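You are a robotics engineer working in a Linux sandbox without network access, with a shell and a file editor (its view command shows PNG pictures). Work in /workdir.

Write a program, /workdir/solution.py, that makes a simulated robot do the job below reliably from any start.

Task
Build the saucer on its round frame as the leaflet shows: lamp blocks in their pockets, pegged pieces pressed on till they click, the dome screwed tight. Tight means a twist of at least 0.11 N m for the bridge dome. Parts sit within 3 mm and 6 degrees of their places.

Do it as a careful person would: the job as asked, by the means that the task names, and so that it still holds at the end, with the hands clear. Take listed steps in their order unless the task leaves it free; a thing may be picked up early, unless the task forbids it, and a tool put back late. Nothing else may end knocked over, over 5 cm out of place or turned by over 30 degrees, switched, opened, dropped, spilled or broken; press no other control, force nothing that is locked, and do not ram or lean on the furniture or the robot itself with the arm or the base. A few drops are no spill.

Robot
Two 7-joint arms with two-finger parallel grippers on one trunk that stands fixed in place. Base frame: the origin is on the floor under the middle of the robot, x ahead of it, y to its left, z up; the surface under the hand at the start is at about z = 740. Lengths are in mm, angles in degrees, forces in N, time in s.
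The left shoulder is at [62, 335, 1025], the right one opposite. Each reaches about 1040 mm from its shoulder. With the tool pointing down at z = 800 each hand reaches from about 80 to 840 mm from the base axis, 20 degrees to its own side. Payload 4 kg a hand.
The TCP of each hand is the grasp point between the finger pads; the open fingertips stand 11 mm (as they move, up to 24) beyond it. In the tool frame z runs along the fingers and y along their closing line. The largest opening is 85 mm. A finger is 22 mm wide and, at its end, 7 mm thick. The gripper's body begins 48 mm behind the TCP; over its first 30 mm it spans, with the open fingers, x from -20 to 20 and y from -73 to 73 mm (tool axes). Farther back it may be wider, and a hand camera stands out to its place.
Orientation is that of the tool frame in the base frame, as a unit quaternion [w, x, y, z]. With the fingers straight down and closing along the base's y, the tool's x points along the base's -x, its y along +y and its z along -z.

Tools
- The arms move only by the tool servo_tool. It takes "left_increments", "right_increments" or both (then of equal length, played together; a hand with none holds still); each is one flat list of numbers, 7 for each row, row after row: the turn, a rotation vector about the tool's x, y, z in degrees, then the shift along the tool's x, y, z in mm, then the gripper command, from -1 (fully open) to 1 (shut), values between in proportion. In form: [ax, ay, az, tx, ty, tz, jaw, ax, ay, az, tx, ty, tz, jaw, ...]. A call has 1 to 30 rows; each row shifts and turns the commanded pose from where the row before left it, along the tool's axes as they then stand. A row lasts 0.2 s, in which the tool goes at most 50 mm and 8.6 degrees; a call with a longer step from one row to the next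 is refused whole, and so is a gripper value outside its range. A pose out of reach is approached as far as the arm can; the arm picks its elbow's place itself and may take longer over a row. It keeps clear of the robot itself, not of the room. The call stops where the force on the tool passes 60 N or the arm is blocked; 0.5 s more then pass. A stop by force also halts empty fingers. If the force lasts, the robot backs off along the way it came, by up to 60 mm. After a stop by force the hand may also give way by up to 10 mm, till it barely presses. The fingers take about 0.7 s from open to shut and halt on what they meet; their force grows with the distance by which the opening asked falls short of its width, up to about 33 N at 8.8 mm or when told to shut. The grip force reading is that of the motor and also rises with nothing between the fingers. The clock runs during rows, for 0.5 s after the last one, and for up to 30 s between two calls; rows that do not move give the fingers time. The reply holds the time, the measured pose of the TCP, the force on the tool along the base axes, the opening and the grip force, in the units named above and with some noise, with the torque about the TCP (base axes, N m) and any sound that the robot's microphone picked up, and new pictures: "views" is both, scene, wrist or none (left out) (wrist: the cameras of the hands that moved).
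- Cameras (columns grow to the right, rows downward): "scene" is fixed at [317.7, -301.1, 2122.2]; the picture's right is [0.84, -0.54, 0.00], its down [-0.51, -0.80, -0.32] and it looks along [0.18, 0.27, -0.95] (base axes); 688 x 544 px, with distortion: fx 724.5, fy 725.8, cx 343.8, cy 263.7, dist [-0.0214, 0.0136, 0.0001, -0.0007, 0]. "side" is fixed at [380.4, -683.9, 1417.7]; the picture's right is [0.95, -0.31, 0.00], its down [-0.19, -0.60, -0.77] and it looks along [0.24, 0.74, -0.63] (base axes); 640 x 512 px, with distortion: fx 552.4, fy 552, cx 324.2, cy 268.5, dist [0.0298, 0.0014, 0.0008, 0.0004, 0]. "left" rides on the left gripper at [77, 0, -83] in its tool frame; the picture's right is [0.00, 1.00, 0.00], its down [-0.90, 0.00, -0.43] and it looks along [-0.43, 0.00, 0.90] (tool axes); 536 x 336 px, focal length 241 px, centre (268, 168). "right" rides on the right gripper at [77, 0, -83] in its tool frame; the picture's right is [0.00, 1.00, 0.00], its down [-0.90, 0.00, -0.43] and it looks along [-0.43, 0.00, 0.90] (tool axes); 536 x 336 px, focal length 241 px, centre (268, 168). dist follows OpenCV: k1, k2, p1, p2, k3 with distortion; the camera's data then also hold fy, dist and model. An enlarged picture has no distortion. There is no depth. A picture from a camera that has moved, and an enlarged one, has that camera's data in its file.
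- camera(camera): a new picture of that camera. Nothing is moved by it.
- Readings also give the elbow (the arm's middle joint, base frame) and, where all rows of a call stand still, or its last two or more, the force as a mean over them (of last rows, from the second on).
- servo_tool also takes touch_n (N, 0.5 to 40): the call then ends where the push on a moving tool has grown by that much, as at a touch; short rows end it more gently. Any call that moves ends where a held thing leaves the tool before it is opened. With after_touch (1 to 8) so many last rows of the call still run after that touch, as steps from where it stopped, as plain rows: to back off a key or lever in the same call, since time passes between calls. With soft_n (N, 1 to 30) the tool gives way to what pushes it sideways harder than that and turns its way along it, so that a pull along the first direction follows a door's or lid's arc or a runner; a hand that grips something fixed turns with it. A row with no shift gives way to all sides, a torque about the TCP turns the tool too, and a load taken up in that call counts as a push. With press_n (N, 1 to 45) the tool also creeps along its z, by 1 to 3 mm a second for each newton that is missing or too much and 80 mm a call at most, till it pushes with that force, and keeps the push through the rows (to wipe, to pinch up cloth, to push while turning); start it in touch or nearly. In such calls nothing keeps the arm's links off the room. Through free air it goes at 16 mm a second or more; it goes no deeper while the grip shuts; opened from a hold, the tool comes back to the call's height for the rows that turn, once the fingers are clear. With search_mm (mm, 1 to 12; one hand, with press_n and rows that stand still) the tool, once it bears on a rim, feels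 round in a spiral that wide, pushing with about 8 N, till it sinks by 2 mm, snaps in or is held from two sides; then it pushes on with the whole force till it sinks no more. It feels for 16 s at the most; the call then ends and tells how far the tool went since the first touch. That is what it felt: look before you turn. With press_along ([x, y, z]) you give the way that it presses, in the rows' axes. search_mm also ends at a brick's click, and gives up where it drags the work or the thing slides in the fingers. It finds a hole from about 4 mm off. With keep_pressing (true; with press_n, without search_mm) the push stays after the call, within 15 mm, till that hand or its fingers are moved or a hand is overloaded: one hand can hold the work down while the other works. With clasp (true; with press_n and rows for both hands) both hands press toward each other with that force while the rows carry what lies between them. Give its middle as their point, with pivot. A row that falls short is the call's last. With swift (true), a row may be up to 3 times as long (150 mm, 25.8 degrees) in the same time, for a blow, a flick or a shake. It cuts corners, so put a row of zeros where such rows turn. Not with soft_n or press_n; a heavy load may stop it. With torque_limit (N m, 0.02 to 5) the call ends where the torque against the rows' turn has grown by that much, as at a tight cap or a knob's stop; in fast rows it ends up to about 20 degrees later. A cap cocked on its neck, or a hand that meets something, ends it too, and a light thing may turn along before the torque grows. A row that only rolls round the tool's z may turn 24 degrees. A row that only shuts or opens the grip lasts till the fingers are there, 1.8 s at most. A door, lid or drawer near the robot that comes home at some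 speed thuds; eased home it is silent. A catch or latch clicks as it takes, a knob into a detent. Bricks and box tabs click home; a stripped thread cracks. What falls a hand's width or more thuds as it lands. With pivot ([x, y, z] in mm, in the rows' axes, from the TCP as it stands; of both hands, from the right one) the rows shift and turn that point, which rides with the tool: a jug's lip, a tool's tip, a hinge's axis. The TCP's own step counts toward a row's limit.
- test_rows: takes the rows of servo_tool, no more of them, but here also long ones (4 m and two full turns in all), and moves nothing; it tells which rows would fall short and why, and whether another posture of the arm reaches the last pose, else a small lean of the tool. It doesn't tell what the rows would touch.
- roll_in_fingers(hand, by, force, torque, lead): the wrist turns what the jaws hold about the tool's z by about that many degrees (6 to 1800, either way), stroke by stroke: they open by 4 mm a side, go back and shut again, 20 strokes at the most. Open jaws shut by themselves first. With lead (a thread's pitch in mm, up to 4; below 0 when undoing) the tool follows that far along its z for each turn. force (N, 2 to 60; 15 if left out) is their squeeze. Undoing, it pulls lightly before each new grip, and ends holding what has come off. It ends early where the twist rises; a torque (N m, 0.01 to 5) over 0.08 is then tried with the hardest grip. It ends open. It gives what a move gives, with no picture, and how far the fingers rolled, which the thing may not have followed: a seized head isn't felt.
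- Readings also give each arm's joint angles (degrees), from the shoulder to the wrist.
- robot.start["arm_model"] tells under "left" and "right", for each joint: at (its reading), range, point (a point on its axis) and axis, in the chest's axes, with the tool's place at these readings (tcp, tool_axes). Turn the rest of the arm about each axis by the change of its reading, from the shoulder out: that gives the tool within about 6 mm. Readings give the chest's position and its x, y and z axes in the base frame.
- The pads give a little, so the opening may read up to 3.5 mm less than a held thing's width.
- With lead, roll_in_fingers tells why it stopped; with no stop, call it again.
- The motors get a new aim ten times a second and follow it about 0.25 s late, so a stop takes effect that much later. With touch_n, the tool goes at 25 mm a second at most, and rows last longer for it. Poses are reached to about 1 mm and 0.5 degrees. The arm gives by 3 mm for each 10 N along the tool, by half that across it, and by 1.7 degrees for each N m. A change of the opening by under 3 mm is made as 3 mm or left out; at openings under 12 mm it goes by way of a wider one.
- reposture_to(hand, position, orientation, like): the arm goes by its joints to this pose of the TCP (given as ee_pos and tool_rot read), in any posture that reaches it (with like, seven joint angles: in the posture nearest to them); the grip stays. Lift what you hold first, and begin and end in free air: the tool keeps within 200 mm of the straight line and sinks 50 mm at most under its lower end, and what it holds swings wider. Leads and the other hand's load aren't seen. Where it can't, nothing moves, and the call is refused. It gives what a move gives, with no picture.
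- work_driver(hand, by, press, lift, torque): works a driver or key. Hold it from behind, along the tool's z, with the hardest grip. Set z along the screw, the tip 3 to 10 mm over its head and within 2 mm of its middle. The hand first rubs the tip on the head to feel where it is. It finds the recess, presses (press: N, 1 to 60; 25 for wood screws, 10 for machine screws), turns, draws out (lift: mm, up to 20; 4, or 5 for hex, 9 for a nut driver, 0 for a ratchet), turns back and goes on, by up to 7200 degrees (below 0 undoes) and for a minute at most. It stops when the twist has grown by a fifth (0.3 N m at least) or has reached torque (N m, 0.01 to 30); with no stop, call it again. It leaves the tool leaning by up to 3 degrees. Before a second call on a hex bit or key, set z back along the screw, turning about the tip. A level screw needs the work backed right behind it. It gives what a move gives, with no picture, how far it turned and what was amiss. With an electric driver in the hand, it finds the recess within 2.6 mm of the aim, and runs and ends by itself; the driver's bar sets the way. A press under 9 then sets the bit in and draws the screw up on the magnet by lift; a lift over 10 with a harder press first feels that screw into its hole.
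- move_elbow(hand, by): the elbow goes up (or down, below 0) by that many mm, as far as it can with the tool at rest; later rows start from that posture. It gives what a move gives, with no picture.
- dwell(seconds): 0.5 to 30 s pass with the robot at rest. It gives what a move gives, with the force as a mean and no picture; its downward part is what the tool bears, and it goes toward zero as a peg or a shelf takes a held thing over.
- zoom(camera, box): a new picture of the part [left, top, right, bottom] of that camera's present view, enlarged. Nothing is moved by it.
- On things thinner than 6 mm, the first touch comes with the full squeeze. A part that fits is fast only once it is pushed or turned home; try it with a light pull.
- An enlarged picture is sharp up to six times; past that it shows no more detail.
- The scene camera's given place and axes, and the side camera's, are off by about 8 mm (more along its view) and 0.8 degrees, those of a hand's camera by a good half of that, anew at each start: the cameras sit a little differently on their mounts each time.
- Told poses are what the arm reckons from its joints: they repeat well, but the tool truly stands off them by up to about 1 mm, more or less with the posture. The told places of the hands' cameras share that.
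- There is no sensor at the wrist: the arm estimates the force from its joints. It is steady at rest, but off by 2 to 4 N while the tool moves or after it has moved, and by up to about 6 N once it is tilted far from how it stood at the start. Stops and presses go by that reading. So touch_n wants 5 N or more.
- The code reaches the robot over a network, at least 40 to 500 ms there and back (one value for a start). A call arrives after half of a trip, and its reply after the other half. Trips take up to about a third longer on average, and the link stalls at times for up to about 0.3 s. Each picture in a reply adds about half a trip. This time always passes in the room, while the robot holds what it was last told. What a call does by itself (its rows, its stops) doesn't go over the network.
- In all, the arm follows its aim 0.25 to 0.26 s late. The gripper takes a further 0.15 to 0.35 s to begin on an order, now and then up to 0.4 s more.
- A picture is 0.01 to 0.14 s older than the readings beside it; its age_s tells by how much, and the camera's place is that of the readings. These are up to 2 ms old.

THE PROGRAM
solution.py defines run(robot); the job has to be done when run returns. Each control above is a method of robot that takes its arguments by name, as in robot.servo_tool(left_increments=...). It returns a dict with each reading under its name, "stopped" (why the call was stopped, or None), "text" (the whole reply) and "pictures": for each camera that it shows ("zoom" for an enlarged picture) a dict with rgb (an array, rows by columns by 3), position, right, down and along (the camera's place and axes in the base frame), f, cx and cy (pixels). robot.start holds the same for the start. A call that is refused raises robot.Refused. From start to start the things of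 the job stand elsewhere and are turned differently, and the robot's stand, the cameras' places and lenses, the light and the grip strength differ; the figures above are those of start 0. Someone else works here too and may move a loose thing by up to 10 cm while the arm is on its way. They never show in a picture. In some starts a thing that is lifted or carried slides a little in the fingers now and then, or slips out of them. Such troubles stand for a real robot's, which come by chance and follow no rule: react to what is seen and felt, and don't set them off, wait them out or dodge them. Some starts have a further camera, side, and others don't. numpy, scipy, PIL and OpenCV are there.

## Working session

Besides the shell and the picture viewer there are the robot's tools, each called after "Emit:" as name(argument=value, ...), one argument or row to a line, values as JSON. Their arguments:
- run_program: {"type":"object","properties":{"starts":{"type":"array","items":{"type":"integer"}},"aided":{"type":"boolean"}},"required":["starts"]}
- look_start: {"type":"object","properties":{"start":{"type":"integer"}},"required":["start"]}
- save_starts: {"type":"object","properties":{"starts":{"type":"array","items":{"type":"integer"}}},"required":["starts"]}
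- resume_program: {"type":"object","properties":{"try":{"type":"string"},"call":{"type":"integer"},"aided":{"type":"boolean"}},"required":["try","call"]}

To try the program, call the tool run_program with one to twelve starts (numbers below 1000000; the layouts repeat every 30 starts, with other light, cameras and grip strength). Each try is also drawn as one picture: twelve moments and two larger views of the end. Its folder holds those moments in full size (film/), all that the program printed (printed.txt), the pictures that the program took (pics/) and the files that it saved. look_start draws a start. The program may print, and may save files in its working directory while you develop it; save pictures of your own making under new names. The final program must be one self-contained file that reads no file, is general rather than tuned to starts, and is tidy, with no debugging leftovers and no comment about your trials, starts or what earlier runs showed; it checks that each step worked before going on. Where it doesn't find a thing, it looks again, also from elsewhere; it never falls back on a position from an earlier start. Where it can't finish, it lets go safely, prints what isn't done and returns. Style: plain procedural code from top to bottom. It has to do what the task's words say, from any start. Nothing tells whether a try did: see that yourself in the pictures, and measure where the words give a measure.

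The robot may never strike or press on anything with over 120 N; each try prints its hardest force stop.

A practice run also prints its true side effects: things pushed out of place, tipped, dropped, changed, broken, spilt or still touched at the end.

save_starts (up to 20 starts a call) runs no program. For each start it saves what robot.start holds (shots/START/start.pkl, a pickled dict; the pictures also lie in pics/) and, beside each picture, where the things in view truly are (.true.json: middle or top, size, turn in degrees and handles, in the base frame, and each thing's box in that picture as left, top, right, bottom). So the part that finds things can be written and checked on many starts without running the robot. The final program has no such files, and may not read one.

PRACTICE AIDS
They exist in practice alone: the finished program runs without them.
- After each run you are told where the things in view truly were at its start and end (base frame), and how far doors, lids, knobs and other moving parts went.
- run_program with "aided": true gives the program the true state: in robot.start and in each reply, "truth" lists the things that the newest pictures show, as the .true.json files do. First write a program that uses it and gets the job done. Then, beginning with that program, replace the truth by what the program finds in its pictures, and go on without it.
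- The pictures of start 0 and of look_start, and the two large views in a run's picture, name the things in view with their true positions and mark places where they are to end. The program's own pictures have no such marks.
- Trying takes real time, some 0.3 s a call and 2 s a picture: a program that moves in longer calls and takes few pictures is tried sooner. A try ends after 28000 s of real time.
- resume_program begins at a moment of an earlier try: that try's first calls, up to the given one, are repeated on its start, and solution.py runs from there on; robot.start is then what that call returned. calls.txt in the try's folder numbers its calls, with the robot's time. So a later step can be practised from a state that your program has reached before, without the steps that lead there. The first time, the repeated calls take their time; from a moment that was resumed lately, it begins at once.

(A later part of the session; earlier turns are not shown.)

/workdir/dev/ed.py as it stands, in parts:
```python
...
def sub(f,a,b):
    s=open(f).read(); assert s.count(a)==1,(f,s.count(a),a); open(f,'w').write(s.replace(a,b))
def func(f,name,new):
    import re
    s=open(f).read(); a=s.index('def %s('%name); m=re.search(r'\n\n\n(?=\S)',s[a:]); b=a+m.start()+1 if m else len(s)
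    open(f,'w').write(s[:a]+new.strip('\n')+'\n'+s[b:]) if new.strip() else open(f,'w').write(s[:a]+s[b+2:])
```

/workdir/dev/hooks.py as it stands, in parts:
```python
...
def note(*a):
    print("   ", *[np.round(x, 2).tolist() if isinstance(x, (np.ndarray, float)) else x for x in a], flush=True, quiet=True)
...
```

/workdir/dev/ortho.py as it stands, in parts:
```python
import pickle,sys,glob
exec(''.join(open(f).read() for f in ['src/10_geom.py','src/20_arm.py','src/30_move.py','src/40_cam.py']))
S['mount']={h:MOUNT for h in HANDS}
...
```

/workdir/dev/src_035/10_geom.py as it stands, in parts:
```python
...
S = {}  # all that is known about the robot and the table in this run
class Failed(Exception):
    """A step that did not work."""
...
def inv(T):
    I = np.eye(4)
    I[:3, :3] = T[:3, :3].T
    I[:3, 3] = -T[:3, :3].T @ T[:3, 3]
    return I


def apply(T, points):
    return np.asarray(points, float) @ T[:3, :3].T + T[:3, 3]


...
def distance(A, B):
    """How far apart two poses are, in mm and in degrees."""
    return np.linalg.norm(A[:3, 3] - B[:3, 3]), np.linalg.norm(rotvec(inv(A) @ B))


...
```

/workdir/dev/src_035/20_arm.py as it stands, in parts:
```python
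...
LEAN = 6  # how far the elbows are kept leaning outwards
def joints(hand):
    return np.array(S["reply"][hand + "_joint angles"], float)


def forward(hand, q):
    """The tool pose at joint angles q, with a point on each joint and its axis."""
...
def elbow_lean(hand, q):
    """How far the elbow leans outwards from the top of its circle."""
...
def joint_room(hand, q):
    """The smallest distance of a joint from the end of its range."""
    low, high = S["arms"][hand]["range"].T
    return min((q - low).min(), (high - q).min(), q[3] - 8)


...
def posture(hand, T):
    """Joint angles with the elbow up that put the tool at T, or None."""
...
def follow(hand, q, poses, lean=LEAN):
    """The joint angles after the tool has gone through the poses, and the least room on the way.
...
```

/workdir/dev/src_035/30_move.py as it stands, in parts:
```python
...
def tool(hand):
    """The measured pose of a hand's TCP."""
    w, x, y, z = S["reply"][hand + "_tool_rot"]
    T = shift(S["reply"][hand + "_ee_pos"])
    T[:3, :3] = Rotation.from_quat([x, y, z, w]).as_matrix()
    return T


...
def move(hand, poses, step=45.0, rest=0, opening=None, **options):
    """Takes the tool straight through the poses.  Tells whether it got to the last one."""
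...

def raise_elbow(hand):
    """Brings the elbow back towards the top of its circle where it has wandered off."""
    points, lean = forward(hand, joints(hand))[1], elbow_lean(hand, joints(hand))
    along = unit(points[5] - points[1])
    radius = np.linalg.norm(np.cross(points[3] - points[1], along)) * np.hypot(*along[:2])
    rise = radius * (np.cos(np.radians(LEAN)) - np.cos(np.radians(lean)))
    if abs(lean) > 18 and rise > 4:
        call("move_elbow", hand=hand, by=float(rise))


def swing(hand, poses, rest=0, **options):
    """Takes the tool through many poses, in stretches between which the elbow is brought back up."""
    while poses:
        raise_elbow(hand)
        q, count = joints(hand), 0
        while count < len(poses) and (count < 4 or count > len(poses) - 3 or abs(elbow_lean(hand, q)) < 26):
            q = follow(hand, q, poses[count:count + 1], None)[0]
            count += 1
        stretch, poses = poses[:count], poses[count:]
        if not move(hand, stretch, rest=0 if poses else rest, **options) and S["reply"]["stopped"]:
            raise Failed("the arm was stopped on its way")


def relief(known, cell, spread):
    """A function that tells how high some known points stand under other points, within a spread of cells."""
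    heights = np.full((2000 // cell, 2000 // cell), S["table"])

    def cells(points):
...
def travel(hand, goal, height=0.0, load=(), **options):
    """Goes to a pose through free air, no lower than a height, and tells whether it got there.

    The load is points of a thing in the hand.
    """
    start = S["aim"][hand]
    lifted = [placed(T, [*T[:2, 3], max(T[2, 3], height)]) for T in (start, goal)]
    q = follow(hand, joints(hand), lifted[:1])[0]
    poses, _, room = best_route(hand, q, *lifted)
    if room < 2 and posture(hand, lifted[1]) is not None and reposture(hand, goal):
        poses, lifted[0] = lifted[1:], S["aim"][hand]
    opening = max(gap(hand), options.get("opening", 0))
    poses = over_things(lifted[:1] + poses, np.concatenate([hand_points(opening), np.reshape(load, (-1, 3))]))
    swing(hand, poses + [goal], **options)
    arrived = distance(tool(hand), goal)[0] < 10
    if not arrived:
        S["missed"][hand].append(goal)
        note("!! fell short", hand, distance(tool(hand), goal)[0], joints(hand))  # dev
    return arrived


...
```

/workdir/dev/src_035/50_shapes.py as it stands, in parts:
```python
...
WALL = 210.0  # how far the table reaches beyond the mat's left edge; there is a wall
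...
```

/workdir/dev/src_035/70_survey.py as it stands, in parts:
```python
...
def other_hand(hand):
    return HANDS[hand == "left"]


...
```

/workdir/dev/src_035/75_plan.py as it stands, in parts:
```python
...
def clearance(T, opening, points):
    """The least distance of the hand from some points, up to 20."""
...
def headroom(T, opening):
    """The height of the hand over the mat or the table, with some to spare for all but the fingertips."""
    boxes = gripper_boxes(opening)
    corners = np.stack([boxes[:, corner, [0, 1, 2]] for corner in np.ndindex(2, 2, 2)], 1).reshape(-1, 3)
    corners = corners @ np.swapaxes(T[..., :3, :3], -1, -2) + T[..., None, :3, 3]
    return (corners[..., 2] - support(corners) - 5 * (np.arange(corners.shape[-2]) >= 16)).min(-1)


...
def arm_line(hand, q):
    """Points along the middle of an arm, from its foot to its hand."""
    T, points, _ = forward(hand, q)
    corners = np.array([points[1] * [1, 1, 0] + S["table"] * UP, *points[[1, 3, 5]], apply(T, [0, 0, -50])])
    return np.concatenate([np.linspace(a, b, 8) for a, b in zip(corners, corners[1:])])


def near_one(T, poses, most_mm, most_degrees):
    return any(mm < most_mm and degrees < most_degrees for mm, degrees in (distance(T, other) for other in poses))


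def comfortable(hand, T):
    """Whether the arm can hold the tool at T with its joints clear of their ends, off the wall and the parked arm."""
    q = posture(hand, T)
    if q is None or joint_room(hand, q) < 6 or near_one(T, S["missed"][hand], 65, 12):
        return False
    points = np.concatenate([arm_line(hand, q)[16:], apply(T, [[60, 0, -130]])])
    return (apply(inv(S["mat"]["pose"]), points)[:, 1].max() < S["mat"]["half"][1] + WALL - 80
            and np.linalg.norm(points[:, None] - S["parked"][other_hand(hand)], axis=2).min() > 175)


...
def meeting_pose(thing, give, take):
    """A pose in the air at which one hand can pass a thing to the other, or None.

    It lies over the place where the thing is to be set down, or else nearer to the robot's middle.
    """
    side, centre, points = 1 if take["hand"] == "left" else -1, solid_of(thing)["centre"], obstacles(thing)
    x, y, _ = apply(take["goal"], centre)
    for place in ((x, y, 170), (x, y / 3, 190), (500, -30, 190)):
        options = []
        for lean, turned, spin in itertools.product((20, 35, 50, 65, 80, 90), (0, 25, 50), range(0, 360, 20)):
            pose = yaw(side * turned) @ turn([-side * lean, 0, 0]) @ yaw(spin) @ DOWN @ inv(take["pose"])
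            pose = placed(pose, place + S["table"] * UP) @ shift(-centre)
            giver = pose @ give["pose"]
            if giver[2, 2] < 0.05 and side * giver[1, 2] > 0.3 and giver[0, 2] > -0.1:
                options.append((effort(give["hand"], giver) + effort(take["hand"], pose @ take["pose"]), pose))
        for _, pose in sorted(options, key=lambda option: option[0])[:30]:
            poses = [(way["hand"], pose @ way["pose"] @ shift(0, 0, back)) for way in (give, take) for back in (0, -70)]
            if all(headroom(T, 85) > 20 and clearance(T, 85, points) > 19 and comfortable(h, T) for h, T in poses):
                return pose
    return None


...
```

```bash
cd /workdir && cat > /tmp/e5.py <<'EOF'
exec(open('dev/ed.py').read())
M='src/30_move.py'; P='src/75_plan.py'
sub(M,'''def raise_elbow(hand):''','''def off_wall(points):
    """How far some points stay from the wall on the left."""
    if "mat" not in S:
        return np.inf
    return S["mat"]["half"][1] + WALL - apply(inv(S["mat"]["pose"]), points)[..., 1].max()


def elbow_astray(hand, q, most):
    """Whether the elbow leans by more than so many degrees, or leans out and comes near the wall."""
    lean = elbow_lean(hand, q)
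    return abs(lean) > most or lean > LEAN + 4 and off_wall(forward(hand, q)[1][3]) < 130


def raise_elbow(hand):''')
sub(M,'''    if abs(lean) > 18 and rise > 4:''','''    if elbow_astray(hand, joints(hand), 18) and rise > 4:''')
func(M,'swing','''
def swing(hand, poses, rest=0, **options):
    """Takes the tool through many poses, in stretches between which the elbow is brought back up.

    Gives the reason for a stop, if there was one.
    """
    while poses:
        raise_elbow(hand)
        q, count = joints(hand), 0
        while count < len(poses) and (count < 4 or count > len(poses) - 3 or not elbow_astray(hand, q, 26)):
            q = follow(hand, q, poses[count:count + 1], None)[0]
            count += 1
        stretch, poses = poses[:count], poses[count:]
        if not move(hand, stretch, rest=0 if poses else rest, **options) and S["reply"]["stopped"]:
            return S["reply"]["stopped"]
    return ""
''')
sub(M,'''    swing(hand, poses + [goal], **options)
    arrived = distance(tool(hand), goal)[0] < 10
    if not arrived:
        S["missed"][hand].append(goal)
        note("!! fell short", hand, distance(tool(hand), goal)[0], joints(hand))  # dev
    return arrived
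''','''    stop = swing(hand, poses + [goal], **options)
    if "left the tool" in stop:
        return False
    arrived = not stop and distance(tool(hand), goal)[0] < 10
    if not arrived:
        S["missed"][hand].append(goal)
        note("!! fell short", hand, distance(tool(hand), goal)[0], joints(hand))  # dev
    if stop:
        raise Failed("the arm was stopped on its way")
    return arrived
''')
func(P,'comfortable','''
def comfortable(hand, T, wall=80):
    """Whether the arm can hold the tool at T with its joints clear of their ends, off the wall and the parked arm."""
    q = posture(hand, T)
    if q is None or joint_room(hand, q) < 6 or near_one(T, S["missed"][hand], 65, 12):
        return False
    points = np.concatenate([arm_line(hand, q)[16:], apply(T, [[60, 0, -130]])])
    return (off_wall(points) > wall
            and np.linalg.norm(points[:, None] - S["parked"][other_hand(hand)], axis=2).min() > 175)
''')
sub(P,'''    for place in ((x, y, 170), (x, y / 3, 190), (500, -30, 190)):''','''    for place in ((max(x, 420), y, 170), (max(x, 420), y / 3, 190), (500, -30, 190), (580, -80, 190)):''')
sub(P,'''            if all(headroom(T, 85) > 20 and clearance(T, 85, points) > 19 and comfortable(h, T) for h, T in poses):''','''            if all(headroom(T, 85) > 20 and clearance(T, 85, points) > 19 and comfortable(hand, T, 140)
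                   for hand, T in poses):''')
EOF
python3 /tmp/e5.py; ./mk.sh; grep -n "travel(" src/*.py | cut -c1-170; OMP_NUM_THREADS=1 timeout 550 python3 dev/t67.py board,red_panel,wedge
```

```text
2592 solution.py
src/30_move.py:157:def travel(hand, goal, height=0.0, load=(), **options):
src/70_survey.py:118:    travel(hand, parking(hand), S["table"] + 150, opening=85)
src/70_survey.py:144:        travel(hand, camera @ inv(MOUNT), rest=3, opening=85)
src/70_survey.py:181:        travel(hand, leaned_into_reach(hand, about(aim, [roll, 0, 0]) @ looking(aim, far, facing, lean), aim), rest=3)
src/70_survey.py:238:            travel(hand, T, S["table"] + 110, rest=3, opening=85)
src/80_handle.py:24:    if not travel(hand, before, S["table"] + 100, rest=3, opening=way["opening"]):
src/80_handle.py:142:    arrived = travel(hand, T, S["table"] + MAT + 30 + hang, load, step=30, rest=3)
src/80_handle.py:184:        travel(take["hand"], thing["pose"] @ take["pose"] @ shift(0, 0, -90), S["table"] + 200, opening=take["opening"])
src/80_handle.py:204:    travel(hand, shift(0, 0, 15) @ T, S["table"] + 100, rest=3, opening=0)
board (180, 0) ['pass 0s', 'pass 0s', 'pass 0s']
board (0, 180) ['pass 0s', 'pass 0s', 'pass 0s']
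board (0, 150) ['pass 0s', 'pass 0s', 'pass 0s']
board (150, 0) ['pass 0s', 'pass 0s', 'pass 0s']
board (0, -150) ['pass 0s', 'pass 0s', 'pass 0s']
board (60, 0) ['to10 1s', 'to0 0s', 'direct 0s']
board (0, 90) ['to0 0s', 'to0 0s', 'to20 0s']
red panel (180, 0) ['pass 1s', 'pass 1s', 'pass 1s']
red panel (0, -173) ['pass 1s', 'pass 1s', 'pass 1s']
red panel (0, 90) ['pass 4s', 'pass 4s', 'pass 3s']
red panel (0, -90) ['pass 0s', 'pass 0s', 'pass 0s']
wedge (180, 0) ['pass 0s', 'pass 0s', 'pass 0s']
wedge (0, 170) ['pass 0s', 'pass 0s', 'pass 0s']
wedge (90, 0) ['pass 0s', 'pass 0s', 'pass 0s']
wedge (125, 0) ['pass 0s', 'pass 0s', 'pass 0s']
```

Emit:
run_program(
  starts=[2010,2041,2072,2103,2134,2165,2196,2227,2258,2289,2320,2351],
)

```text
start 2010: the program ran to its end; ended at 1616 s after 706 calls; force stops 0; side effects: none; picture: runs/038_start2010/film.png
truly, at the start (base frame, mm): window lamp block middle [469.0, 439.0, 744.0], turned 80.0 degrees; window lamp block middle [466.0, -70.0, 744.0], turned 56.0 degrees; window lamp block middle [459.0, 154.0, 744.0], turned 37.0 degrees; window lamp block middle [498.0, 73.0, 756.0], turned -156.0 degrees; window lamp block middle [483.0, -9.0, 756.0], turned -59.0 degrees; window lamp block middle [517.0, 159.0, 756.0], turned -134.0 degrees; bridge tower middle [688.0, -330.0, 768.0], turned 158.0 degrees; red hatch deck panel middle [638.0, 274.0, 757.0], turned -126.0 degrees; yellow hatch deck panel middle [535.0, 413.0, 757.0], turned 178.0 degrees; blue hatch deck panel middle [790.0, 458.0, 757.0], turned 88.0 degrees; green hatch deck panel middle [642.0, 480.0, 757.0], turned 106.0 degrees; orange hatch deck panel middle [731.0, 270.0, 757.0], turned 8.0 degrees; black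 hatch deck panel middle [502.0, 271.0, 757.0], turned 73.0 degrees; purple band hull piece middle [774.0, -177.0, 764.0], turned 90.0 degrees; white band hull piece middle [539.0, -155.0, 764.0], turned 87.0 degrees; teal band hull piece middle [637.0, -155.0, 764.0], turned -22.0 degrees
truly, at the end (base frame, mm): window lamp block middle [743.0, -1.0, 759.0], turned -130.0 degrees; window lamp block middle [588.0, 15.0, 759.0], turned 118.0 degrees; window lamp block middle [661.0, -33.0, 759.0], turned 174.0 degrees; window lamp block middle [742.0, 120.0, 759.0], turned 130.0 degrees; window lamp block middle [588.0, 104.0, 759.0], turned 62.0 degrees; window lamp block middle [661.0, 154.0, 759.0], turned -174.0 degrees; bridge tower middle [670.0, 60.0, 776.0], turned -173.0 degrees; red hatch deck panel middle [742.0, 121.0, 765.0], turned -90.0 degrees; yellow hatch deck panel middle [660.0, 148.0, 766.0], turned -90.0 degrees; blue hatch deck panel middle [592.0, 108.0, 766.0], turned -90.0 degrees; green hatch deck panel middle [592.0, 11.0, 765.0], turned -90.0 degrees; orange hatch deck panel middle [660.0, -29.0, 766.0], turned -90.0 degrees; black hatch deck panel middle [742.0, -2.0, 766.0], turned -90.0 degrees; purple band hull piece middle [686.0, 98.0, 772.0], turned -90.0 degrees; white band hull piece middle [627.0, 60.0, 772.0], turned -90.0 degrees; teal band hull piece middle [686.0, 21.0, 772.0], turned -90.0 degrees
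beacon: it does not lie right in the fingers
The saucer is built.

start 2041: the program ran to its end; ended at 1295 s after 601 calls; force stops 0; side effects: none; picture: runs/038_start2041/film.png
truly, at the start (base frame, mm): window lamp block middle [420.0, 138.0, 752.0], turned -177.0 degrees; window lamp block middle [439.0, 187.0, 756.0], turned 100.0 degrees; window lamp block middle [485.0, 191.0, 756.0], turned 90.0 degrees; window lamp block middle [456.0, -11.0, 756.0], turned 0.0 degrees; window lamp block middle [416.0, -56.0, 744.0], turned -114.0 degrees; window lamp block middle [456.0, -95.0, 756.0], turned 0.0 degrees; bridge tower middle [652.0, -387.0, 768.0], turned -95.0 degrees; red hatch deck panel middle [588.0, 224.0, 757.0], turned -126.0 degrees; yellow hatch deck panel middle [460.0, 424.0, 757.0], turned -39.0 degrees; blue hatch deck panel middle [722.0, 362.0, 757.0], turned 146.0 degrees; green hatch deck panel middle [586.0, 368.0, 757.0], turned 64.0 degrees; orange hatch deck panel middle [744.0, 206.0, 757.0], turned -26.0 degrees; black hatch deck panel middle [456.0, 263.0, 757.0], turned -176.0 degrees; purple band hull piece middle [761.0, -237.0, 762.0], turned -37.0 degrees; white band hull piece middle [451.0, -188.0, 764.0], turned -133.0 degrees; teal band hull piece middle [624.0, -243.0, 764.0], turned 131.0 degrees
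truly, at the end (base frame, mm): window lamp block middle [611.0, -83.0, 759.0], turned 174.0 degrees; window lamp block middle [537.0, 54.0, 759.0], turned -118.0 degrees; window lamp block middle [611.0, 104.0, 759.0], turned -174.0 degrees; window lamp block middle [693.0, 71.0, 759.0], turned -50.0 degrees; window lamp block middle [538.0, -34.0, 759.0], turned 118.0 degrees; window lamp block middle [693.0, -50.0, 759.0], turned 50.0 degrees; bridge tower middle [621.0, 10.0, 776.0], turned -65.0 degrees; red hatch deck panel middle [692.0, 72.0, 765.0], turned -90.0 degrees; yellow hatch deck panel middle [610.0, 99.0, 766.0], turned -90.0 degrees; blue hatch deck panel middle [542.0, 59.0, 766.0], turned -90.0 degrees; green hatch deck panel middle [542.0, -38.0, 765.0], turned -90.0 degrees; orange hatch deck panel middle [610.0, -78.0, 766.0], turned -90.0 degrees; black hatch deck panel middle [692.0, -51.0, 765.0], turned -90.0 degrees; purple band hull piece middle [636.0, 49.0, 772.0], turned -90.0 degrees; white band hull piece middle [577.0, 10.0, 772.0], turned -90.0 degrees; teal band hull piece middle [636.0, -28.0, 772.0], turned -90.0 degrees
The saucer is built.

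start 2072: the program ran to its end; ended at 1690 s after 745 calls; force stops 0; side effects: none; picture: runs/038_start2072/film.png
truly, at the start (base frame, mm): window lamp block middle [397.0, 69.0, 756.0], turned -179.0 degrees; window lamp block middle [369.0, -33.0, 746.0], turned -88.0 degrees; window lamp block middle [361.0, -159.0, 752.0], turned 18.0 degrees; window lamp block middle [367.0, -216.0, 744.0], turned -76.0 degrees; window lamp block middle [382.0, -105.0, 756.0], turned 43.0 degrees; window lamp block middle [360.0, 111.0, 752.0], turned -137.0 degrees; bridge tower middle [445.0, -381.0, 764.0], turned 99.0 degrees; red hatch deck panel middle [538.0, 274.0, 757.0], turned -126.0 degrees; yellow hatch deck panel middle [435.0, 413.0, 757.0], turned 178.0 degrees; blue hatch deck panel middle [703.0, 459.0, 756.0], turned -97.0 degrees; green hatch deck panel middle [553.0, 431.0, 757.0], turned 104.0 degrees; orange hatch deck panel middle [631.0, 270.0, 757.0], turned 8.0 degrees; black hatch deck panel middle [440.0, 270.0, 757.0], turned -53.0 degrees; purple band hull piece middle [669.0, -169.0, 764.0], turned -103.0 degrees; white band hull piece middle [439.0, -155.0, 764.0], turned 87.0 degrees; teal band hull piece middle [537.0, -155.0, 764.0], turned -22.0 degrees
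truly, at the end (base frame, mm): window lamp block middle [561.0, 154.0, 759.0], turned -175.0 degrees; window lamp block middle [642.0, 121.0, 759.0], turned -51.0 degrees; window lamp block middle [558.0, -33.0, 759.0], turned 173.0 degrees; window lamp block middle [641.0, 0.0, 759.0], turned -131.0 degrees; window lamp block middle [486.0, 106.0, 759.0], turned 61.0 degrees; window lamp block middle [486.0, 17.0, 759.0], turned 117.0 degrees; bridge tower middle [570.0, 61.0, 776.0], turned -171.0 degrees; red hatch deck panel middle [641.0, 122.0, 765.0], turned -91.0 degrees; yellow hatch deck panel middle [560.0, 149.0, 765.0], turned -91.0 degrees; blue hatch deck panel middle [491.0, 111.0, 766.0], turned -91.0 degrees; green hatch deck panel middle [490.0, 14.0, 766.0], turned -91.0 degrees; orange hatch deck panel middle [557.0, -27.0, 765.0], turned -91.0 degrees; black hatch deck panel middle [639.0, -2.0, 765.0], turned -91.0 degrees; purple band hull piece middle [585.0, 99.0, 772.0], turned -91.0 degrees; white band hull piece middle [526.0, 62.0, 772.0], turned -91.0 degrees; teal band hull piece middle [584.0, 22.0, 772.0], turned -91.0 degrees
lamp: it does not sit right
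lamp: it does not lie right in the fingers
The saucer is built.

start 2103: the program ran to its end; ended at 1482 s after 634 calls; force stops 0; side effects: none; picture: runs/038_start2103/film.png
truly, at the start (base frame, mm): window lamp block middle [261.0, -1.0, 744.0], turned 89.0 degrees; window lamp block middle [261.0, -134.0, 744.0], turned -76.0 degrees; window lamp block middle [303.0, -86.0, 756.0], turned 129.0 degrees; window lamp block middle [267.0, 64.0, 746.0], turned 88.0 degrees; window lamp block middle [284.0, -377.0, 756.0], turned 169.0 degrees; window lamp block middle [311.0, -44.0, 756.0], turned 97.0 degrees; bridge tower middle [482.0, -428.0, 768.0], turned 15.0 degrees; red hatch deck panel middle [438.0, 174.0, 757.0], turned -126.0 degrees; yellow hatch deck panel middle [301.0, 326.0, 757.0], turned 111.0 degrees; blue hatch deck panel middle [573.0, 284.0, 757.0], turned -164.0 degrees; green hatch deck panel middle [436.0, 318.0, 757.0], turned 64.0 degrees; orange hatch deck panel middle [586.0, 162.0, 757.0], turned 126.0 degrees; black hatch deck panel middle [293.0, 188.0, 757.0], turned 119.0 degrees; purple band hull piece middle [588.0, -235.0, 764.0], turned -130.0 degrees; white band hull piece middle [285.0, -232.0, 764.0], turned 139.0 degrees; teal band hull piece middle [437.0, -255.0, 764.0], turned -22.0 degrees
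truly, at the end (base frame, mm): window lamp block middle [386.0, -83.0, 759.0], turned -63.0 degrees; window lamp block middle [459.0, -133.0, 759.0], turned 173.0 degrees; window lamp block middle [461.0, 54.0, 759.0], turned -175.0 degrees; window lamp block middle [540.0, -101.0, 759.0], turned 50.0 degrees; window lamp block middle [542.0, 20.0, 759.0], turned 129.0 degrees; window lamp block middle [387.0, 6.0, 759.0], turned -119.0 degrees; bridge tower middle [470.0, -40.0, 776.0], turned 14.0 degrees; red hatch deck panel middle [541.0, 21.0, 765.0], turned -91.0 degrees; yellow hatch deck panel middle [460.0, 49.0, 765.0], turned -91.0 degrees; blue hatch deck panel middle [391.0, 10.0, 766.0], turned -91.0 degrees; green hatch deck panel middle [390.0, -87.0, 765.0], turned -91.0 degrees; orange hatch deck panel middle [457.0, -128.0, 765.0], turned -91.0 degrees; black hatch deck panel middle [540.0, -102.0, 765.0], turned -91.0 degrees; purple band hull piece middle [485.0, -1.0, 772.0], turned -91.0 degrees; white band hull piece middle [426.0, -39.0, 772.0], turned -91.0 degrees; teal band hull piece middle [484.0, -78.0, 772.0], turned -91.0 degrees
The saucer is built.

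start 2134: the program ran to its end; ended at 1386 s after 638 calls; force stops 0; side effects: none; picture: runs/038_start2134/film.png
truly, at the start (base frame, mm): window lamp block middle [455.0, 89.0, 756.0], turned -89.0 degrees; window lamp block middle [419.0, -57.0, 744.0], turned 104.0 degrees; window lamp block middle [456.0, 31.0, 756.0], turned 0.0 degrees; window lamp block middle [457.0, -101.0, 756.0], turned -89.0 degrees; window lamp block middle [508.0, -221.0, 756.0], turned 47.0 degrees; window lamp block middle [488.0, -161.0, 756.0], turned 55.0 degrees; bridge tower middle [657.0, -400.0, 768.0], turned -127.0 degrees; red hatch deck panel middle [588.0, 224.0, 757.0], turned -126.0 degrees; yellow hatch deck panel middle [485.0, 363.0, 757.0], turned 178.0 degrees; blue hatch deck panel middle [684.0, 356.0, 757.0], turned 115.0 degrees; green hatch deck panel middle [586.0, 368.0, 757.0], turned 64.0 degrees; orange hatch deck panel middle [734.0, 187.0, 757.0], turned -94.0 degrees; black hatch deck panel middle [490.0, 220.0, 757.0], turned -53.0 degrees; purple band hull piece middle [710.0, -215.0, 764.0], turned -101.0 degrees; white band hull piece middle [416.0, -208.0, 761.0], turned -82.0 degrees; teal band hull piece middle [587.0, -205.0, 764.0], turned -22.0 degrees
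truly, at the end (base frame, mm): window lamp block middle [611.0, 104.0, 759.0], turned 6.0 degrees; window lamp block middle [538.0, -34.0, 759.0], turned -62.0 degrees; window lamp block middle [693.0, 71.0, 759.0], turned -50.0 degrees; window lamp block middle [693.0, -50.0, 759.0], turned 50.0 degrees; window lamp block middle [537.0, 55.0, 759.0], turned 62.0 degrees; window lamp block middle [610.0, -83.0, 759.0], turned -6.0 degrees; bridge tower middle [621.0, 10.0, 776.0], turned -127.0 degrees; red hatch deck panel middle [691.0, 72.0, 766.0], turned -90.0 degrees; yellow hatch deck panel middle [610.0, 98.0, 766.0], turned -90.0 degrees; blue hatch deck panel middle [542.0, 59.0, 765.0], turned -90.0 degrees; green hatch deck panel middle [542.0, -38.0, 765.0], turned -90.0 degrees; orange hatch deck panel middle [610.0, -78.0, 765.0], turned -90.0 degrees; black hatch deck panel middle [692.0, -52.0, 765.0], turned -90.0 degrees; purple band hull piece middle [636.0, 48.0, 772.0], turned -90.0 degrees; white band hull piece middle [577.0, 10.0, 772.0], turned -90.0 degrees; teal band hull piece middle [636.0, -28.0, 772.0], turned -90.0 degrees
The saucer is built.

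start 2165: the program ran to its end; ended at 1501 s after 677 calls; force stops 0; side effects: none; picture: runs/038_start2165/film.png
truly, at the start (base frame, mm): window lamp block middle [391.0, -42.0, 756.0], turned 8.0 degrees; window lamp block middle [371.0, -101.0, 753.0], turned -23.0 degrees; window lamp block middle [364.0, 70.0, 744.0], turned -18.0 degrees; window lamp block middle [412.0, 128.0, 756.0], turned 63.0 degrees; window lamp block middle [406.0, -3.0, 756.0], turned 0.0 degrees; window lamp block middle [366.0, 4.0, 744.0], turned 85.0 degrees; bridge tower middle [425.0, -320.0, 768.0], turned -179.0 degrees; red hatch deck panel middle [538.0, 274.0, 757.0], turned -126.0 degrees; yellow hatch deck panel middle [435.0, 413.0, 757.0], turned 178.0 degrees; blue hatch deck panel middle [665.0, 418.0, 757.0], turned -39.0 degrees; green hatch deck panel middle [536.0, 418.0, 757.0], turned 64.0 degrees; orange hatch deck panel middle [688.0, 285.0, 757.0], turned -65.0 degrees; black hatch deck panel middle [440.0, 270.0, 757.0], turned -53.0 degrees; purple band hull piece middle [676.0, -140.0, 764.0], turned 119.0 degrees; white band hull piece middle [440.0, -154.0, 764.0], turned 87.0 degrees; teal band hull piece middle [537.0, -155.0, 764.0], turned -22.0 degrees
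truly, at the end (base frame, mm): window lamp block middle [641.0, 121.0, 759.0], turned -50.0 degrees; window lamp block middle [642.0, 0.0, 759.0], turned 50.0 degrees; window lamp block middle [486.0, 16.0, 759.0], turned 118.0 degrees; window lamp block middle [559.0, 154.0, 759.0], turned 6.0 degrees; window lamp block middle [487.0, 104.0, 759.0], turned 62.0 degrees; window lamp block middle [560.0, -34.0, 759.0], turned -7.0 degrees; bridge tower middle [570.0, 60.0, 776.0], turned -178.0 degrees; red hatch deck panel middle [640.0, 122.0, 765.0], turned -90.0 degrees; yellow hatch deck panel middle [558.0, 148.0, 765.0], turned -90.0 degrees; blue hatch deck panel middle [490.0, 108.0, 765.0], turned -90.0 degrees; green hatch deck panel middle [491.0, 11.0, 766.0], turned -90.0 degrees; orange hatch deck panel middle [559.0, -28.0, 766.0], turned -90.0 degrees; black hatch deck panel middle [641.0, -1.0, 765.0], turned -90.0 degrees; purple band hull piece middle [584.0, 98.0, 772.0], turned -90.0 degrees; white band hull piece middle [526.0, 60.0, 772.0], turned -90.0 degrees; teal band hull piece middle [585.0, 22.0, 772.0], turned -90.0 degrees
blue panel: it does not lie right in the fingers
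The saucer is built.

start 2196: the program ran to its end; ended at 1354 s after 644 calls; force stops 0; side effects: none; picture: runs/038_start2196/film.png
truly, at the start (base frame, mm): window lamp block middle [351.0, 181.0, 756.0], turned 31.0 degrees; window lamp block middle [366.0, 144.0, 756.0], turned -141.0 degrees; window lamp block middle [317.0, 82.0, 744.0], turned -82.0 degrees; window lamp block middle [356.0, 39.0, 756.0], turned 0.0 degrees; window lamp block middle [317.0, 0.0, 744.0], turned 120.0 degrees; window lamp block middle [367.0, 99.0, 756.0], turned 3.0 degrees; bridge tower middle [545.0, -290.0, 768.0], turned -90.0 degrees; red hatch deck panel middle [488.0, 274.0, 757.0], turned -126.0 degrees; yellow hatch deck panel middle [355.0, 465.0, 757.0], turned 146.0 degrees; blue hatch deck panel middle [664.0, 466.0, 753.0], turned -56.0 degrees; green hatch deck panel middle [486.0, 418.0, 757.0], turned 64.0 degrees; orange hatch deck panel middle [642.0, 262.0, 757.0], turned -106.0 degrees; black hatch deck panel middle [390.0, 270.0, 757.0], turned -53.0 degrees; purple band hull piece middle [653.0, -223.0, 763.0], turned 79.0 degrees; white band hull piece middle [389.0, -171.0, 764.0], turned 62.0 degrees; teal band hull piece middle [515.0, -146.0, 764.0], turned -43.0 degrees
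truly, at the end (base frame, mm): window lamp block middle [510.0, 154.0, 759.0], turned 6.0 degrees; window lamp block middle [593.0, 0.0, 759.0], turned -130.0 degrees; window lamp block middle [511.0, -33.0, 759.0], turned -6.0 degrees; window lamp block middle [593.0, 122.0, 759.0], turned -50.0 degrees; window lamp block middle [438.0, 16.0, 759.0], turned -62.0 degrees; window lamp block middle [437.0, 105.0, 759.0], turned 62.0 degrees; bridge tower middle [521.0, 61.0, 776.0], turned -90.0 degrees; red hatch deck panel middle [592.0, 123.0, 765.0], turned -90.0 degrees; yellow hatch deck panel middle [510.0, 149.0, 766.0], turned -90.0 degrees; blue hatch deck panel middle [442.0, 109.0, 766.0], turned -90.0 degrees; green hatch deck panel middle [442.0, 12.0, 765.0], turned -90.0 degrees; orange hatch deck panel middle [510.0, -27.0, 765.0], turned -90.0 degrees; black hatch deck panel middle [592.0, -1.0, 765.0], turned -90.0 degrees; purple band hull piece middle [535.0, 99.0, 772.0], turned -90.0 degrees; white band hull piece middle [477.0, 61.0, 773.0], turned -90.0 degrees; teal band hull piece middle [536.0, 22.0, 772.0], turned -90.0 degrees
The saucer is built.

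start 2227: the program ran to its end; ended at 1405 s after 596 calls; force stops 0; side effects: none; picture: runs/038_start2227/film.png
truly, at the start (base frame, mm): window lamp block middle [369.0, 65.0, 746.0], turned -104.0 degrees; window lamp block middle [399.0, -64.0, 756.0], turned -3.0 degrees; window lamp block middle [397.0, -29.0, 756.0], turned 146.0 degrees; window lamp block middle [366.0, 11.0, 746.0], turned -70.0 degrees; window lamp block middle [406.0, -103.0, 756.0], turned 0.0 degrees; window lamp block middle [392.0, -137.0, 756.0], turned -27.0 degrees; bridge tower middle [610.0, -446.0, 768.0], turned 175.0 degrees; red hatch deck panel middle [538.0, 174.0, 757.0], turned -126.0 degrees; yellow hatch deck panel middle [405.0, 360.0, 757.0], turned -127.0 degrees; blue hatch deck panel middle [732.0, 300.0, 753.0], turned 6.0 degrees; green hatch deck panel middle [536.0, 318.0, 757.0], turned 64.0 degrees; orange hatch deck panel middle [687.0, 144.0, 757.0], turned 74.0 degrees; black hatch deck panel middle [440.0, 170.0, 757.0], turned -53.0 degrees; purple band hull piece middle [637.0, -255.0, 764.0], turned -155.0 degrees; white band hull piece middle [417.0, -249.0, 764.0], turned -55.0 degrees; teal band hull piece middle [537.0, -255.0, 764.0], turned -22.0 degrees
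truly, at the end (base frame, mm): window lamp block middle [561.0, -134.0, 759.0], turned 174.0 degrees; window lamp block middle [487.0, 4.0, 759.0], turned 62.0 degrees; window lamp block middle [643.0, 21.0, 759.0], turned 130.0 degrees; window lamp block middle [487.0, -84.0, 759.0], turned 118.0 degrees; window lamp block middle [561.0, 54.0, 759.0], turned 6.0 degrees; window lamp block middle [643.0, -100.0, 759.0], turned 50.0 degrees; bridge tower middle [570.0, -40.0, 776.0], turned 176.0 degrees; red hatch deck panel middle [641.0, 22.0, 765.0], turned -90.0 degrees; yellow hatch deck panel middle [559.0, 48.0, 766.0], turned -90.0 degrees; blue hatch deck panel middle [491.0, 8.0, 766.0], turned -90.0 degrees; green hatch deck panel middle [492.0, -89.0, 765.0], turned -90.0 degrees; orange hatch deck panel middle [560.0, -128.0, 765.0], turned -90.0 degrees; black hatch deck panel middle [641.0, -101.0, 765.0], turned -90.0 degrees; purple band hull piece middle [586.0, -1.0, 772.0], turned -90.0 degrees; white band hull piece middle [527.0, -40.0, 772.0], turned -90.0 degrees; teal band hull piece middle [586.0, -78.0, 772.0], turned -90.0 degrees
The saucer is built.

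start 2258: the program ran to its end; ended at 1506 s after 646 calls; force stops 0; side effects: none; picture: runs/038_start2258/film.png
truly, at the start (base frame, mm): window lamp block middle [419.0, 25.0, 744.0], turned 76.0 degrees; window lamp block middle [476.0, -28.0, 756.0], turned 98.0 degrees; window lamp block middle [478.0, 23.0, 756.0], turned 103.0 degrees; window lamp block middle [419.0, -88.0, 752.0], turned 1.0 degrees; window lamp block middle [456.0, -153.0, 756.0], turned 0.0 degrees; window lamp block middle [448.0, -61.0, 756.0], turned -172.0 degrees; bridge tower middle [634.0, -471.0, 768.0], turned 0.0 degrees; red hatch deck panel middle [588.0, 124.0, 757.0], turned -126.0 degrees; yellow hatch deck panel middle [455.0, 317.0, 757.0], turned -70.0 degrees; blue hatch deck panel middle [755.0, 323.0, 754.0], turned -161.0 degrees; green hatch deck panel middle [597.0, 262.0, 757.0], turned 178.0 degrees; orange hatch deck panel middle [681.0, 121.0, 757.0], turned 8.0 degrees; black hatch deck panel middle [433.0, 124.0, 757.0], turned -65.0 degrees; purple band hull piece middle [813.0, -449.0, 754.0], turned -131.0 degrees; white band hull piece middle [449.0, -297.0, 764.0], turned -137.0 degrees; teal band hull piece middle [587.0, -305.0, 764.0], turned -22.0 degrees
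truly, at the end (base frame, mm): window lamp block middle [538.0, -134.0, 759.0], turned 118.0 degrees; window lamp block middle [693.0, -29.0, 759.0], turned 130.0 degrees; window lamp block middle [611.0, 4.0, 759.0], turned -174.0 degrees; window lamp block middle [611.0, -184.0, 759.0], turned -6.0 degrees; window lamp block middle [538.0, -46.0, 759.0], turned 62.0 degrees; window lamp block middle [692.0, -150.0, 759.0], turned -129.0 degrees; bridge tower middle [621.0, -90.0, 776.0], turned 180.0 degrees; red hatch deck panel middle [692.0, -28.0, 765.0], turned -90.0 degrees; yellow hatch deck panel middle [610.0, -2.0, 766.0], turned -90.0 degrees; blue hatch deck panel middle [542.0, -41.0, 765.0], turned -90.0 degrees; green hatch deck panel middle [542.0, -139.0, 765.0], turned -90.0 degrees; orange hatch deck panel middle [610.0, -178.0, 766.0], turned -90.0 degrees; black hatch deck panel middle [692.0, -151.0, 765.0], turned -90.0 degrees; purple band hull piece middle [636.0, -51.0, 772.0], turned -90.0 degrees; white band hull piece middle [577.0, -90.0, 772.0], turned -90.0 degrees; teal band hull piece middle [636.0, -128.0, 772.0], turned -90.0 degrees
red panel: it does not lie right in the fingers
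The saucer is built.

start 2289: the program ran to its end; ended at 1599 s after 624 calls; force stops 0; side effects: none; picture: runs/038_start2289/film.png
truly, at the start (base frame, mm): window lamp block middle [401.0, 200.0, 756.0], turned -30.0 degrees; window lamp block middle [366.0, 20.0, 744.0], turned -81.0 degrees; window lamp block middle [428.0, 40.0, 756.0], turned 178.0 degrees; window lamp block middle [381.0, -143.0, 756.0], turned -48.0 degrees; window lamp block middle [385.0, -332.0, 756.0], turned 169.0 degrees; window lamp block middle [419.0, 2.0, 756.0], turned -79.0 degrees; bridge tower middle [571.0, -293.0, 768.0], turned -99.0 degrees; red hatch deck panel middle [538.0, 274.0, 757.0], turned -126.0 degrees; yellow hatch deck panel middle [409.0, 489.0, 755.0], turned -39.0 degrees; blue hatch deck panel middle [728.0, 411.0, 753.0], turned 82.0 degrees; green hatch deck panel middle [536.0, 418.0, 757.0], turned 64.0 degrees; orange hatch deck panel middle [631.0, 270.0, 757.0], turned 8.0 degrees; black hatch deck panel middle [402.0, 292.0, 757.0], turned -173.0 degrees; purple band hull piece middle [637.0, -155.0, 764.0], turned -155.0 degrees; white band hull piece middle [439.0, -155.0, 764.0], turned 87.0 degrees; teal band hull piece middle [537.0, -155.0, 764.0], turned -22.0 degrees
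truly, at the end (base frame, mm): window lamp block middle [487.0, 16.0, 759.0], turned -62.0 degrees; window lamp block middle [561.0, -34.0, 759.0], turned -6.0 degrees; window lamp block middle [560.0, 153.0, 759.0], turned -174.0 degrees; window lamp block middle [643.0, 121.0, 759.0], turned -50.0 degrees; window lamp block middle [487.0, 105.0, 759.0], turned -118.0 degrees; window lamp block middle [643.0, -1.0, 759.0], turned 50.0 degrees; bridge tower middle [571.0, 60.0, 776.0], turned -100.0 degrees; red hatch deck panel middle [641.0, 122.0, 766.0], turned -90.0 degrees; yellow hatch deck panel middle [560.0, 148.0, 766.0], turned -90.0 degrees; blue hatch deck panel middle [491.0, 108.0, 765.0], turned -90.0 degrees; green hatch deck panel middle [492.0, 11.0, 765.0], turned -90.0 degrees; orange hatch deck panel middle [559.0, -28.0, 765.0], turned -90.0 degrees; black hatch deck panel middle [641.0, -2.0, 766.0], turned -90.0 degrees; purple band hull piece middle [586.0, 98.0, 772.0], turned -90.0 degrees; white band hull piece middle [527.0, 60.0, 772.0], turned -90.0 degrees; teal band hull piece middle [585.0, 21.0, 772.0], turned -90.0 degrees
lamp: the fingers missed it
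The saucer is built.

start 2320: the program ran to its end; ended at 1635 s after 668 calls; force stops 0; side effects: none; picture: runs/038_start2320/film.png
truly, at the start (base frame, mm): window lamp block middle [315.0, 164.0, 744.0], turned -9.0 degrees; window lamp block middle [355.0, 81.0, 756.0], turned -48.0 degrees; window lamp block middle [367.0, 41.0, 756.0], turned -166.0 degrees; window lamp block middle [318.0, -48.0, 746.0], turned -113.0 degrees; window lamp block middle [313.0, -8.0, 744.0], turned 33.0 degrees; window lamp block middle [374.0, 167.0, 756.0], turned -73.0 degrees; bridge tower middle [498.0, -372.0, 766.0], turned -43.0 degrees; red hatch deck panel middle [488.0, 274.0, 757.0], turned -126.0 degrees; yellow hatch deck panel middle [363.0, 400.0, 757.0], turned -180.0 degrees; blue hatch deck panel middle [630.0, 403.0, 757.0], turned -88.0 degrees; green hatch deck panel middle [486.0, 418.0, 757.0], turned 64.0 degrees; orange hatch deck panel middle [581.0, 270.0, 757.0], turned 8.0 degrees; black hatch deck panel middle [390.0, 270.0, 757.0], turned -53.0 degrees; purple band hull piece middle [666.0, -242.0, 761.0], turned 52.0 degrees; white band hull piece middle [390.0, -155.0, 764.0], turned 87.0 degrees; teal band hull piece middle [487.0, -155.0, 764.0], turned -22.0 degrees
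truly, at the end (base frame, mm): window lamp block middle [437.0, 16.0, 759.0], turned 118.0 degrees; window lamp block middle [438.0, 104.0, 759.0], turned 62.0 degrees; window lamp block middle [511.0, 154.0, 759.0], turned -174.0 degrees; window lamp block middle [592.0, 0.0, 759.0], turned 50.0 degrees; window lamp block middle [511.0, -33.0, 759.0], turned 174.0 degrees; window lamp block middle [593.0, 120.0, 759.0], turned -50.0 degrees; bridge tower middle [521.0, 61.0, 776.0], turned 44.0 degrees; red hatch deck panel middle [592.0, 122.0, 765.0], turned -90.0 degrees; yellow hatch deck panel middle [510.0, 148.0, 765.0], turned -90.0 degrees; blue hatch deck panel middle [442.0, 109.0, 765.0], turned -90.0 degrees; green hatch deck panel middle [442.0, 12.0, 766.0], turned -90.0 degrees; orange hatch deck panel middle [510.0, -28.0, 766.0], turned -90.0 degrees; black hatch deck panel middle [591.0, -2.0, 766.0], turned -90.0 degrees; purple band hull piece middle [535.0, 99.0, 772.0], turned -90.0 degrees; white band hull piece middle [477.0, 60.0, 772.0], turned -90.0 degrees; teal band hull piece middle [536.0, 22.0, 772.0], turned -90.0 degrees
The saucer is built.

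start 2351: the program ran to its end; ended at 1327 s after 596 calls; force stops 0; side effects: none; picture: runs/038_start2351/film.png
truly, at the start (base frame, mm): window lamp block middle [369.0, 52.0, 746.0], turned 95.0 degrees; window lamp block middle [405.0, 97.0, 756.0], turned -121.0 degrees; window lamp block middle [406.0, 31.0, 756.0], turned 0.0 degrees; window lamp block middle [403.0, -43.0, 756.0], turned 83.0 degrees; window lamp block middle [368.0, -40.0, 752.0], turned -147.0 degrees; window lamp block middle [371.0, -82.0, 753.0], turned -166.0 degrees; bridge tower middle [517.0, -423.0, 765.0], turned 93.0 degrees; red hatch deck panel middle [538.0, 224.0, 757.0], turned -126.0 degrees; yellow hatch deck panel middle [405.0, 360.0, 757.0], turned 77.0 degrees; blue hatch deck panel middle [671.0, 380.0, 757.0], turned 55.0 degrees; green hatch deck panel middle [535.0, 397.0, 757.0], turned -159.0 degrees; orange hatch deck panel middle [674.0, 246.0, 757.0], turned 66.0 degrees; black hatch deck panel middle [440.0, 220.0, 757.0], turned -53.0 degrees; purple band hull piece middle [637.0, -205.0, 764.0], turned -155.0 degrees; white band hull piece middle [401.0, -189.0, 764.0], turned 137.0 degrees; teal band hull piece middle [537.0, -205.0, 764.0], turned -22.0 degrees
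truly, at the end (base frame, mm): window lamp block middle [643.0, -51.0, 759.0], turned 50.0 degrees; window lamp block middle [561.0, 104.0, 759.0], turned -174.0 degrees; window lamp block middle [643.0, 70.0, 759.0], turned -50.0 degrees; window lamp block middle [487.0, 54.0, 759.0], turned 62.0 degrees; window lamp block middle [560.0, -84.0, 759.0], turned 174.0 degrees; window lamp block middle [487.0, -35.0, 759.0], turned 118.0 degrees; bridge tower middle [571.0, 10.0, 776.0], turned -177.0 degrees; red hatch deck panel middle [641.0, 72.0, 765.0], turned -90.0 degrees; yellow hatch deck panel middle [560.0, 98.0, 765.0], turned -90.0 degrees; blue hatch deck panel middle [492.0, 59.0, 766.0], turned -90.0 degrees; green hatch deck panel middle [492.0, -39.0, 765.0], turned -90.0 degrees; orange hatch deck panel middle [560.0, -78.0, 765.0], turned -90.0 degrees; black hatch deck panel middle [641.0, -52.0, 766.0], turned -90.0 degrees; purple band hull piece middle [586.0, 48.0, 772.0], turned -90.0 degrees; white band hull piece middle [527.0, 10.0, 772.0], turned -90.0 degrees; teal band hull piece middle [586.0, -28.0, 772.0], turned -90.0 degrees
The saucer is built.
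```

```bash
cd /workdir; rm -rf dev/src_038; cp -r src dev/src_038; for d in runs/038_*; do echo "$d snaps $(grep -c 'snap' $d/notes.txt) twiststops $(grep -c 'stopped roll_in' $d/notes.txt) $(grep 'roll \[' $d/notes.txt | sed "s/.*fingers rolled: \([0-9.-]*\).*/\1/" | tr '\n' ' ') last: $(grep 'roll \[' $d/notes.txt | tail -1 | sed 's/.*\] \[/[/') other: $(grep '!!' $d/notes.txt | grep -v twist | cut -c1-70 | tr '\n' ';') $(grep -o 'hardest press[^,]*' $d/notes.txt | tail -1)"; done; grep -n -B22 -A8 "does not sit" runs/038_start2072/notes.txt | cut -c1-160
```

```text
runs/038_start2010 snaps 12 twiststops 2 320.0 320.0 320.0 320.0 149.0 2.0  last: [0.44, -1.66, 3.2] 47.4 other:  
runs/038_start2041 snaps 11 twiststops 2 320.0 320.0 320.0 320.0 151.0 2.0  last: [-0.89, 0.16, 3.02] 47.1 other:  
runs/038_start2072 snaps 12 twiststops 2 320.0 320.0 320.0 320.0 150.0 1.0  last: [-0.42, 0.44, 3.11] 48.1 other:  
runs/038_start2103 snaps 12 twiststops 2 320.0 320.0 320.0 320.0 150.0 0.0  last: [-0.65, 0.23, 3.51] 47.1 other:  
runs/038_start2134 snaps 12 twiststops 2 320.0 320.0 320.0 320.0 140.0 2.0  last: [-0.75, -0.51, 3.45] 47.1 other:  
runs/038_start2165 snaps 12 twiststops 2 320.0 320.0 320.0 320.0 156.0 2.0  last: [0.45, -0.43, 3.44] 47.6 other:  
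runs/038_start2196 snaps 12 twiststops 2 320.0 320.0 320.0 320.0 147.0 2.0  last: [0.28, -0.41, 2.78] 47.3 other:  
runs/038_start2227 snaps 12 twiststops 2 320.0 320.0 320.0 320.0 151.0 0.0  last: [-0.15, -1.2, 3.24] 47.2 other:  
runs/038_start2258 snaps 12 twiststops 2 320.0 320.0 320.0 320.0 150.0 1.0  last: [-0.14, -0.5, 3.21] 47.3 other:  
runs/038_start2289 snaps 12 twiststops 2 320.0 320.0 320.0 320.0 156.0 1.0  last: [0.54, 0.04, 3.66] 47.6 other:  
runs/038_start2320 snaps 12 twiststops 2 320.0 320.0 320.0 320.0 140.0 1.0  last: [-0.23, -0.51, 3.39] 46.0 other:  
runs/038_start2351 snaps 12 twiststops 2 320.0 320.0 320.0 320.0 166.0 2.0  last: [0.18, -0.95, 3.43] 47.2 other:  
143-    mat 0.91 [0.17, -0.0]
144-    sits 234.96 -7.57 90.01
145-    pregrasp left 30 25 59.81 0.65 [0.22, 0.6, 0.16]
146-    down None [0.42, -0.98, 3.06] [-1.0, 3.4, -1.2]
147-    gap 9.2 9 [-1.1, 3.5, -1.0]
148-    held 9.2 0.83 [5.93, 0.06, 1.15] [-0.06, 25.52, 0.12]
149-    held 8.9 0.83 [0.18, 0.06, 0.15] [-0.06, 0.31, 0.18]
150-    frame 0.78 [-0.11, 1.11, 1.33] 0.07
151-    room 3.52 True 55.83
152-    align 2.69 20.98 0.58
153-    held 8.9 0.81 [0.08, 0.05, -0.03] [0.04, 0.03, 0.02]
154-    frame 0.78 [-0.11, 0.27, 0.34] 0.03
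155-    room 3.57 True 55.86
156-    align 0.7 7.83 0.32
157-    touch False [0.61, 0.08, -1.15] [-1.8, 3.6, -0.6] [] 543.3
158-    end [0.61, 0.08, -1.15]
159-    frame 0.84 [-0.07, -0.06, -0.33] -0.02
160-    placed 0.71 1
161-    sits 0.09 0.44 1.81
162-    frame 0.81 [-0.06, 0.05, -0.03] 0.06
163-    placed 0.75 2
164-    sits 1.7 4.48 0.73
165:lamp: it does not sit right
166-    inspect lamp left 0.92 [563.94, -34.63, 761.62] 13.55  [2.91, -0.94, 3.95]
167-    sits 3.28 2.28 13.55
168-    pregrasp right 0 15 13.48 0.94 [1.53, -1.09, -0.11]
169-    down None [-0.78, 0.1, -0.91] [-1.7, 2.1, 3.2]
170-    gap 8.9 9 [-1.7, 2.1, 3.3]
171-    follows [1.15, -1.14, -0.68]
172-    follows [1.14, -0.9, -0.55]
173-    held 8.9 0.57 [-0.01, 0.14, 0.06] [0.12, -0.05, -0.12]
```

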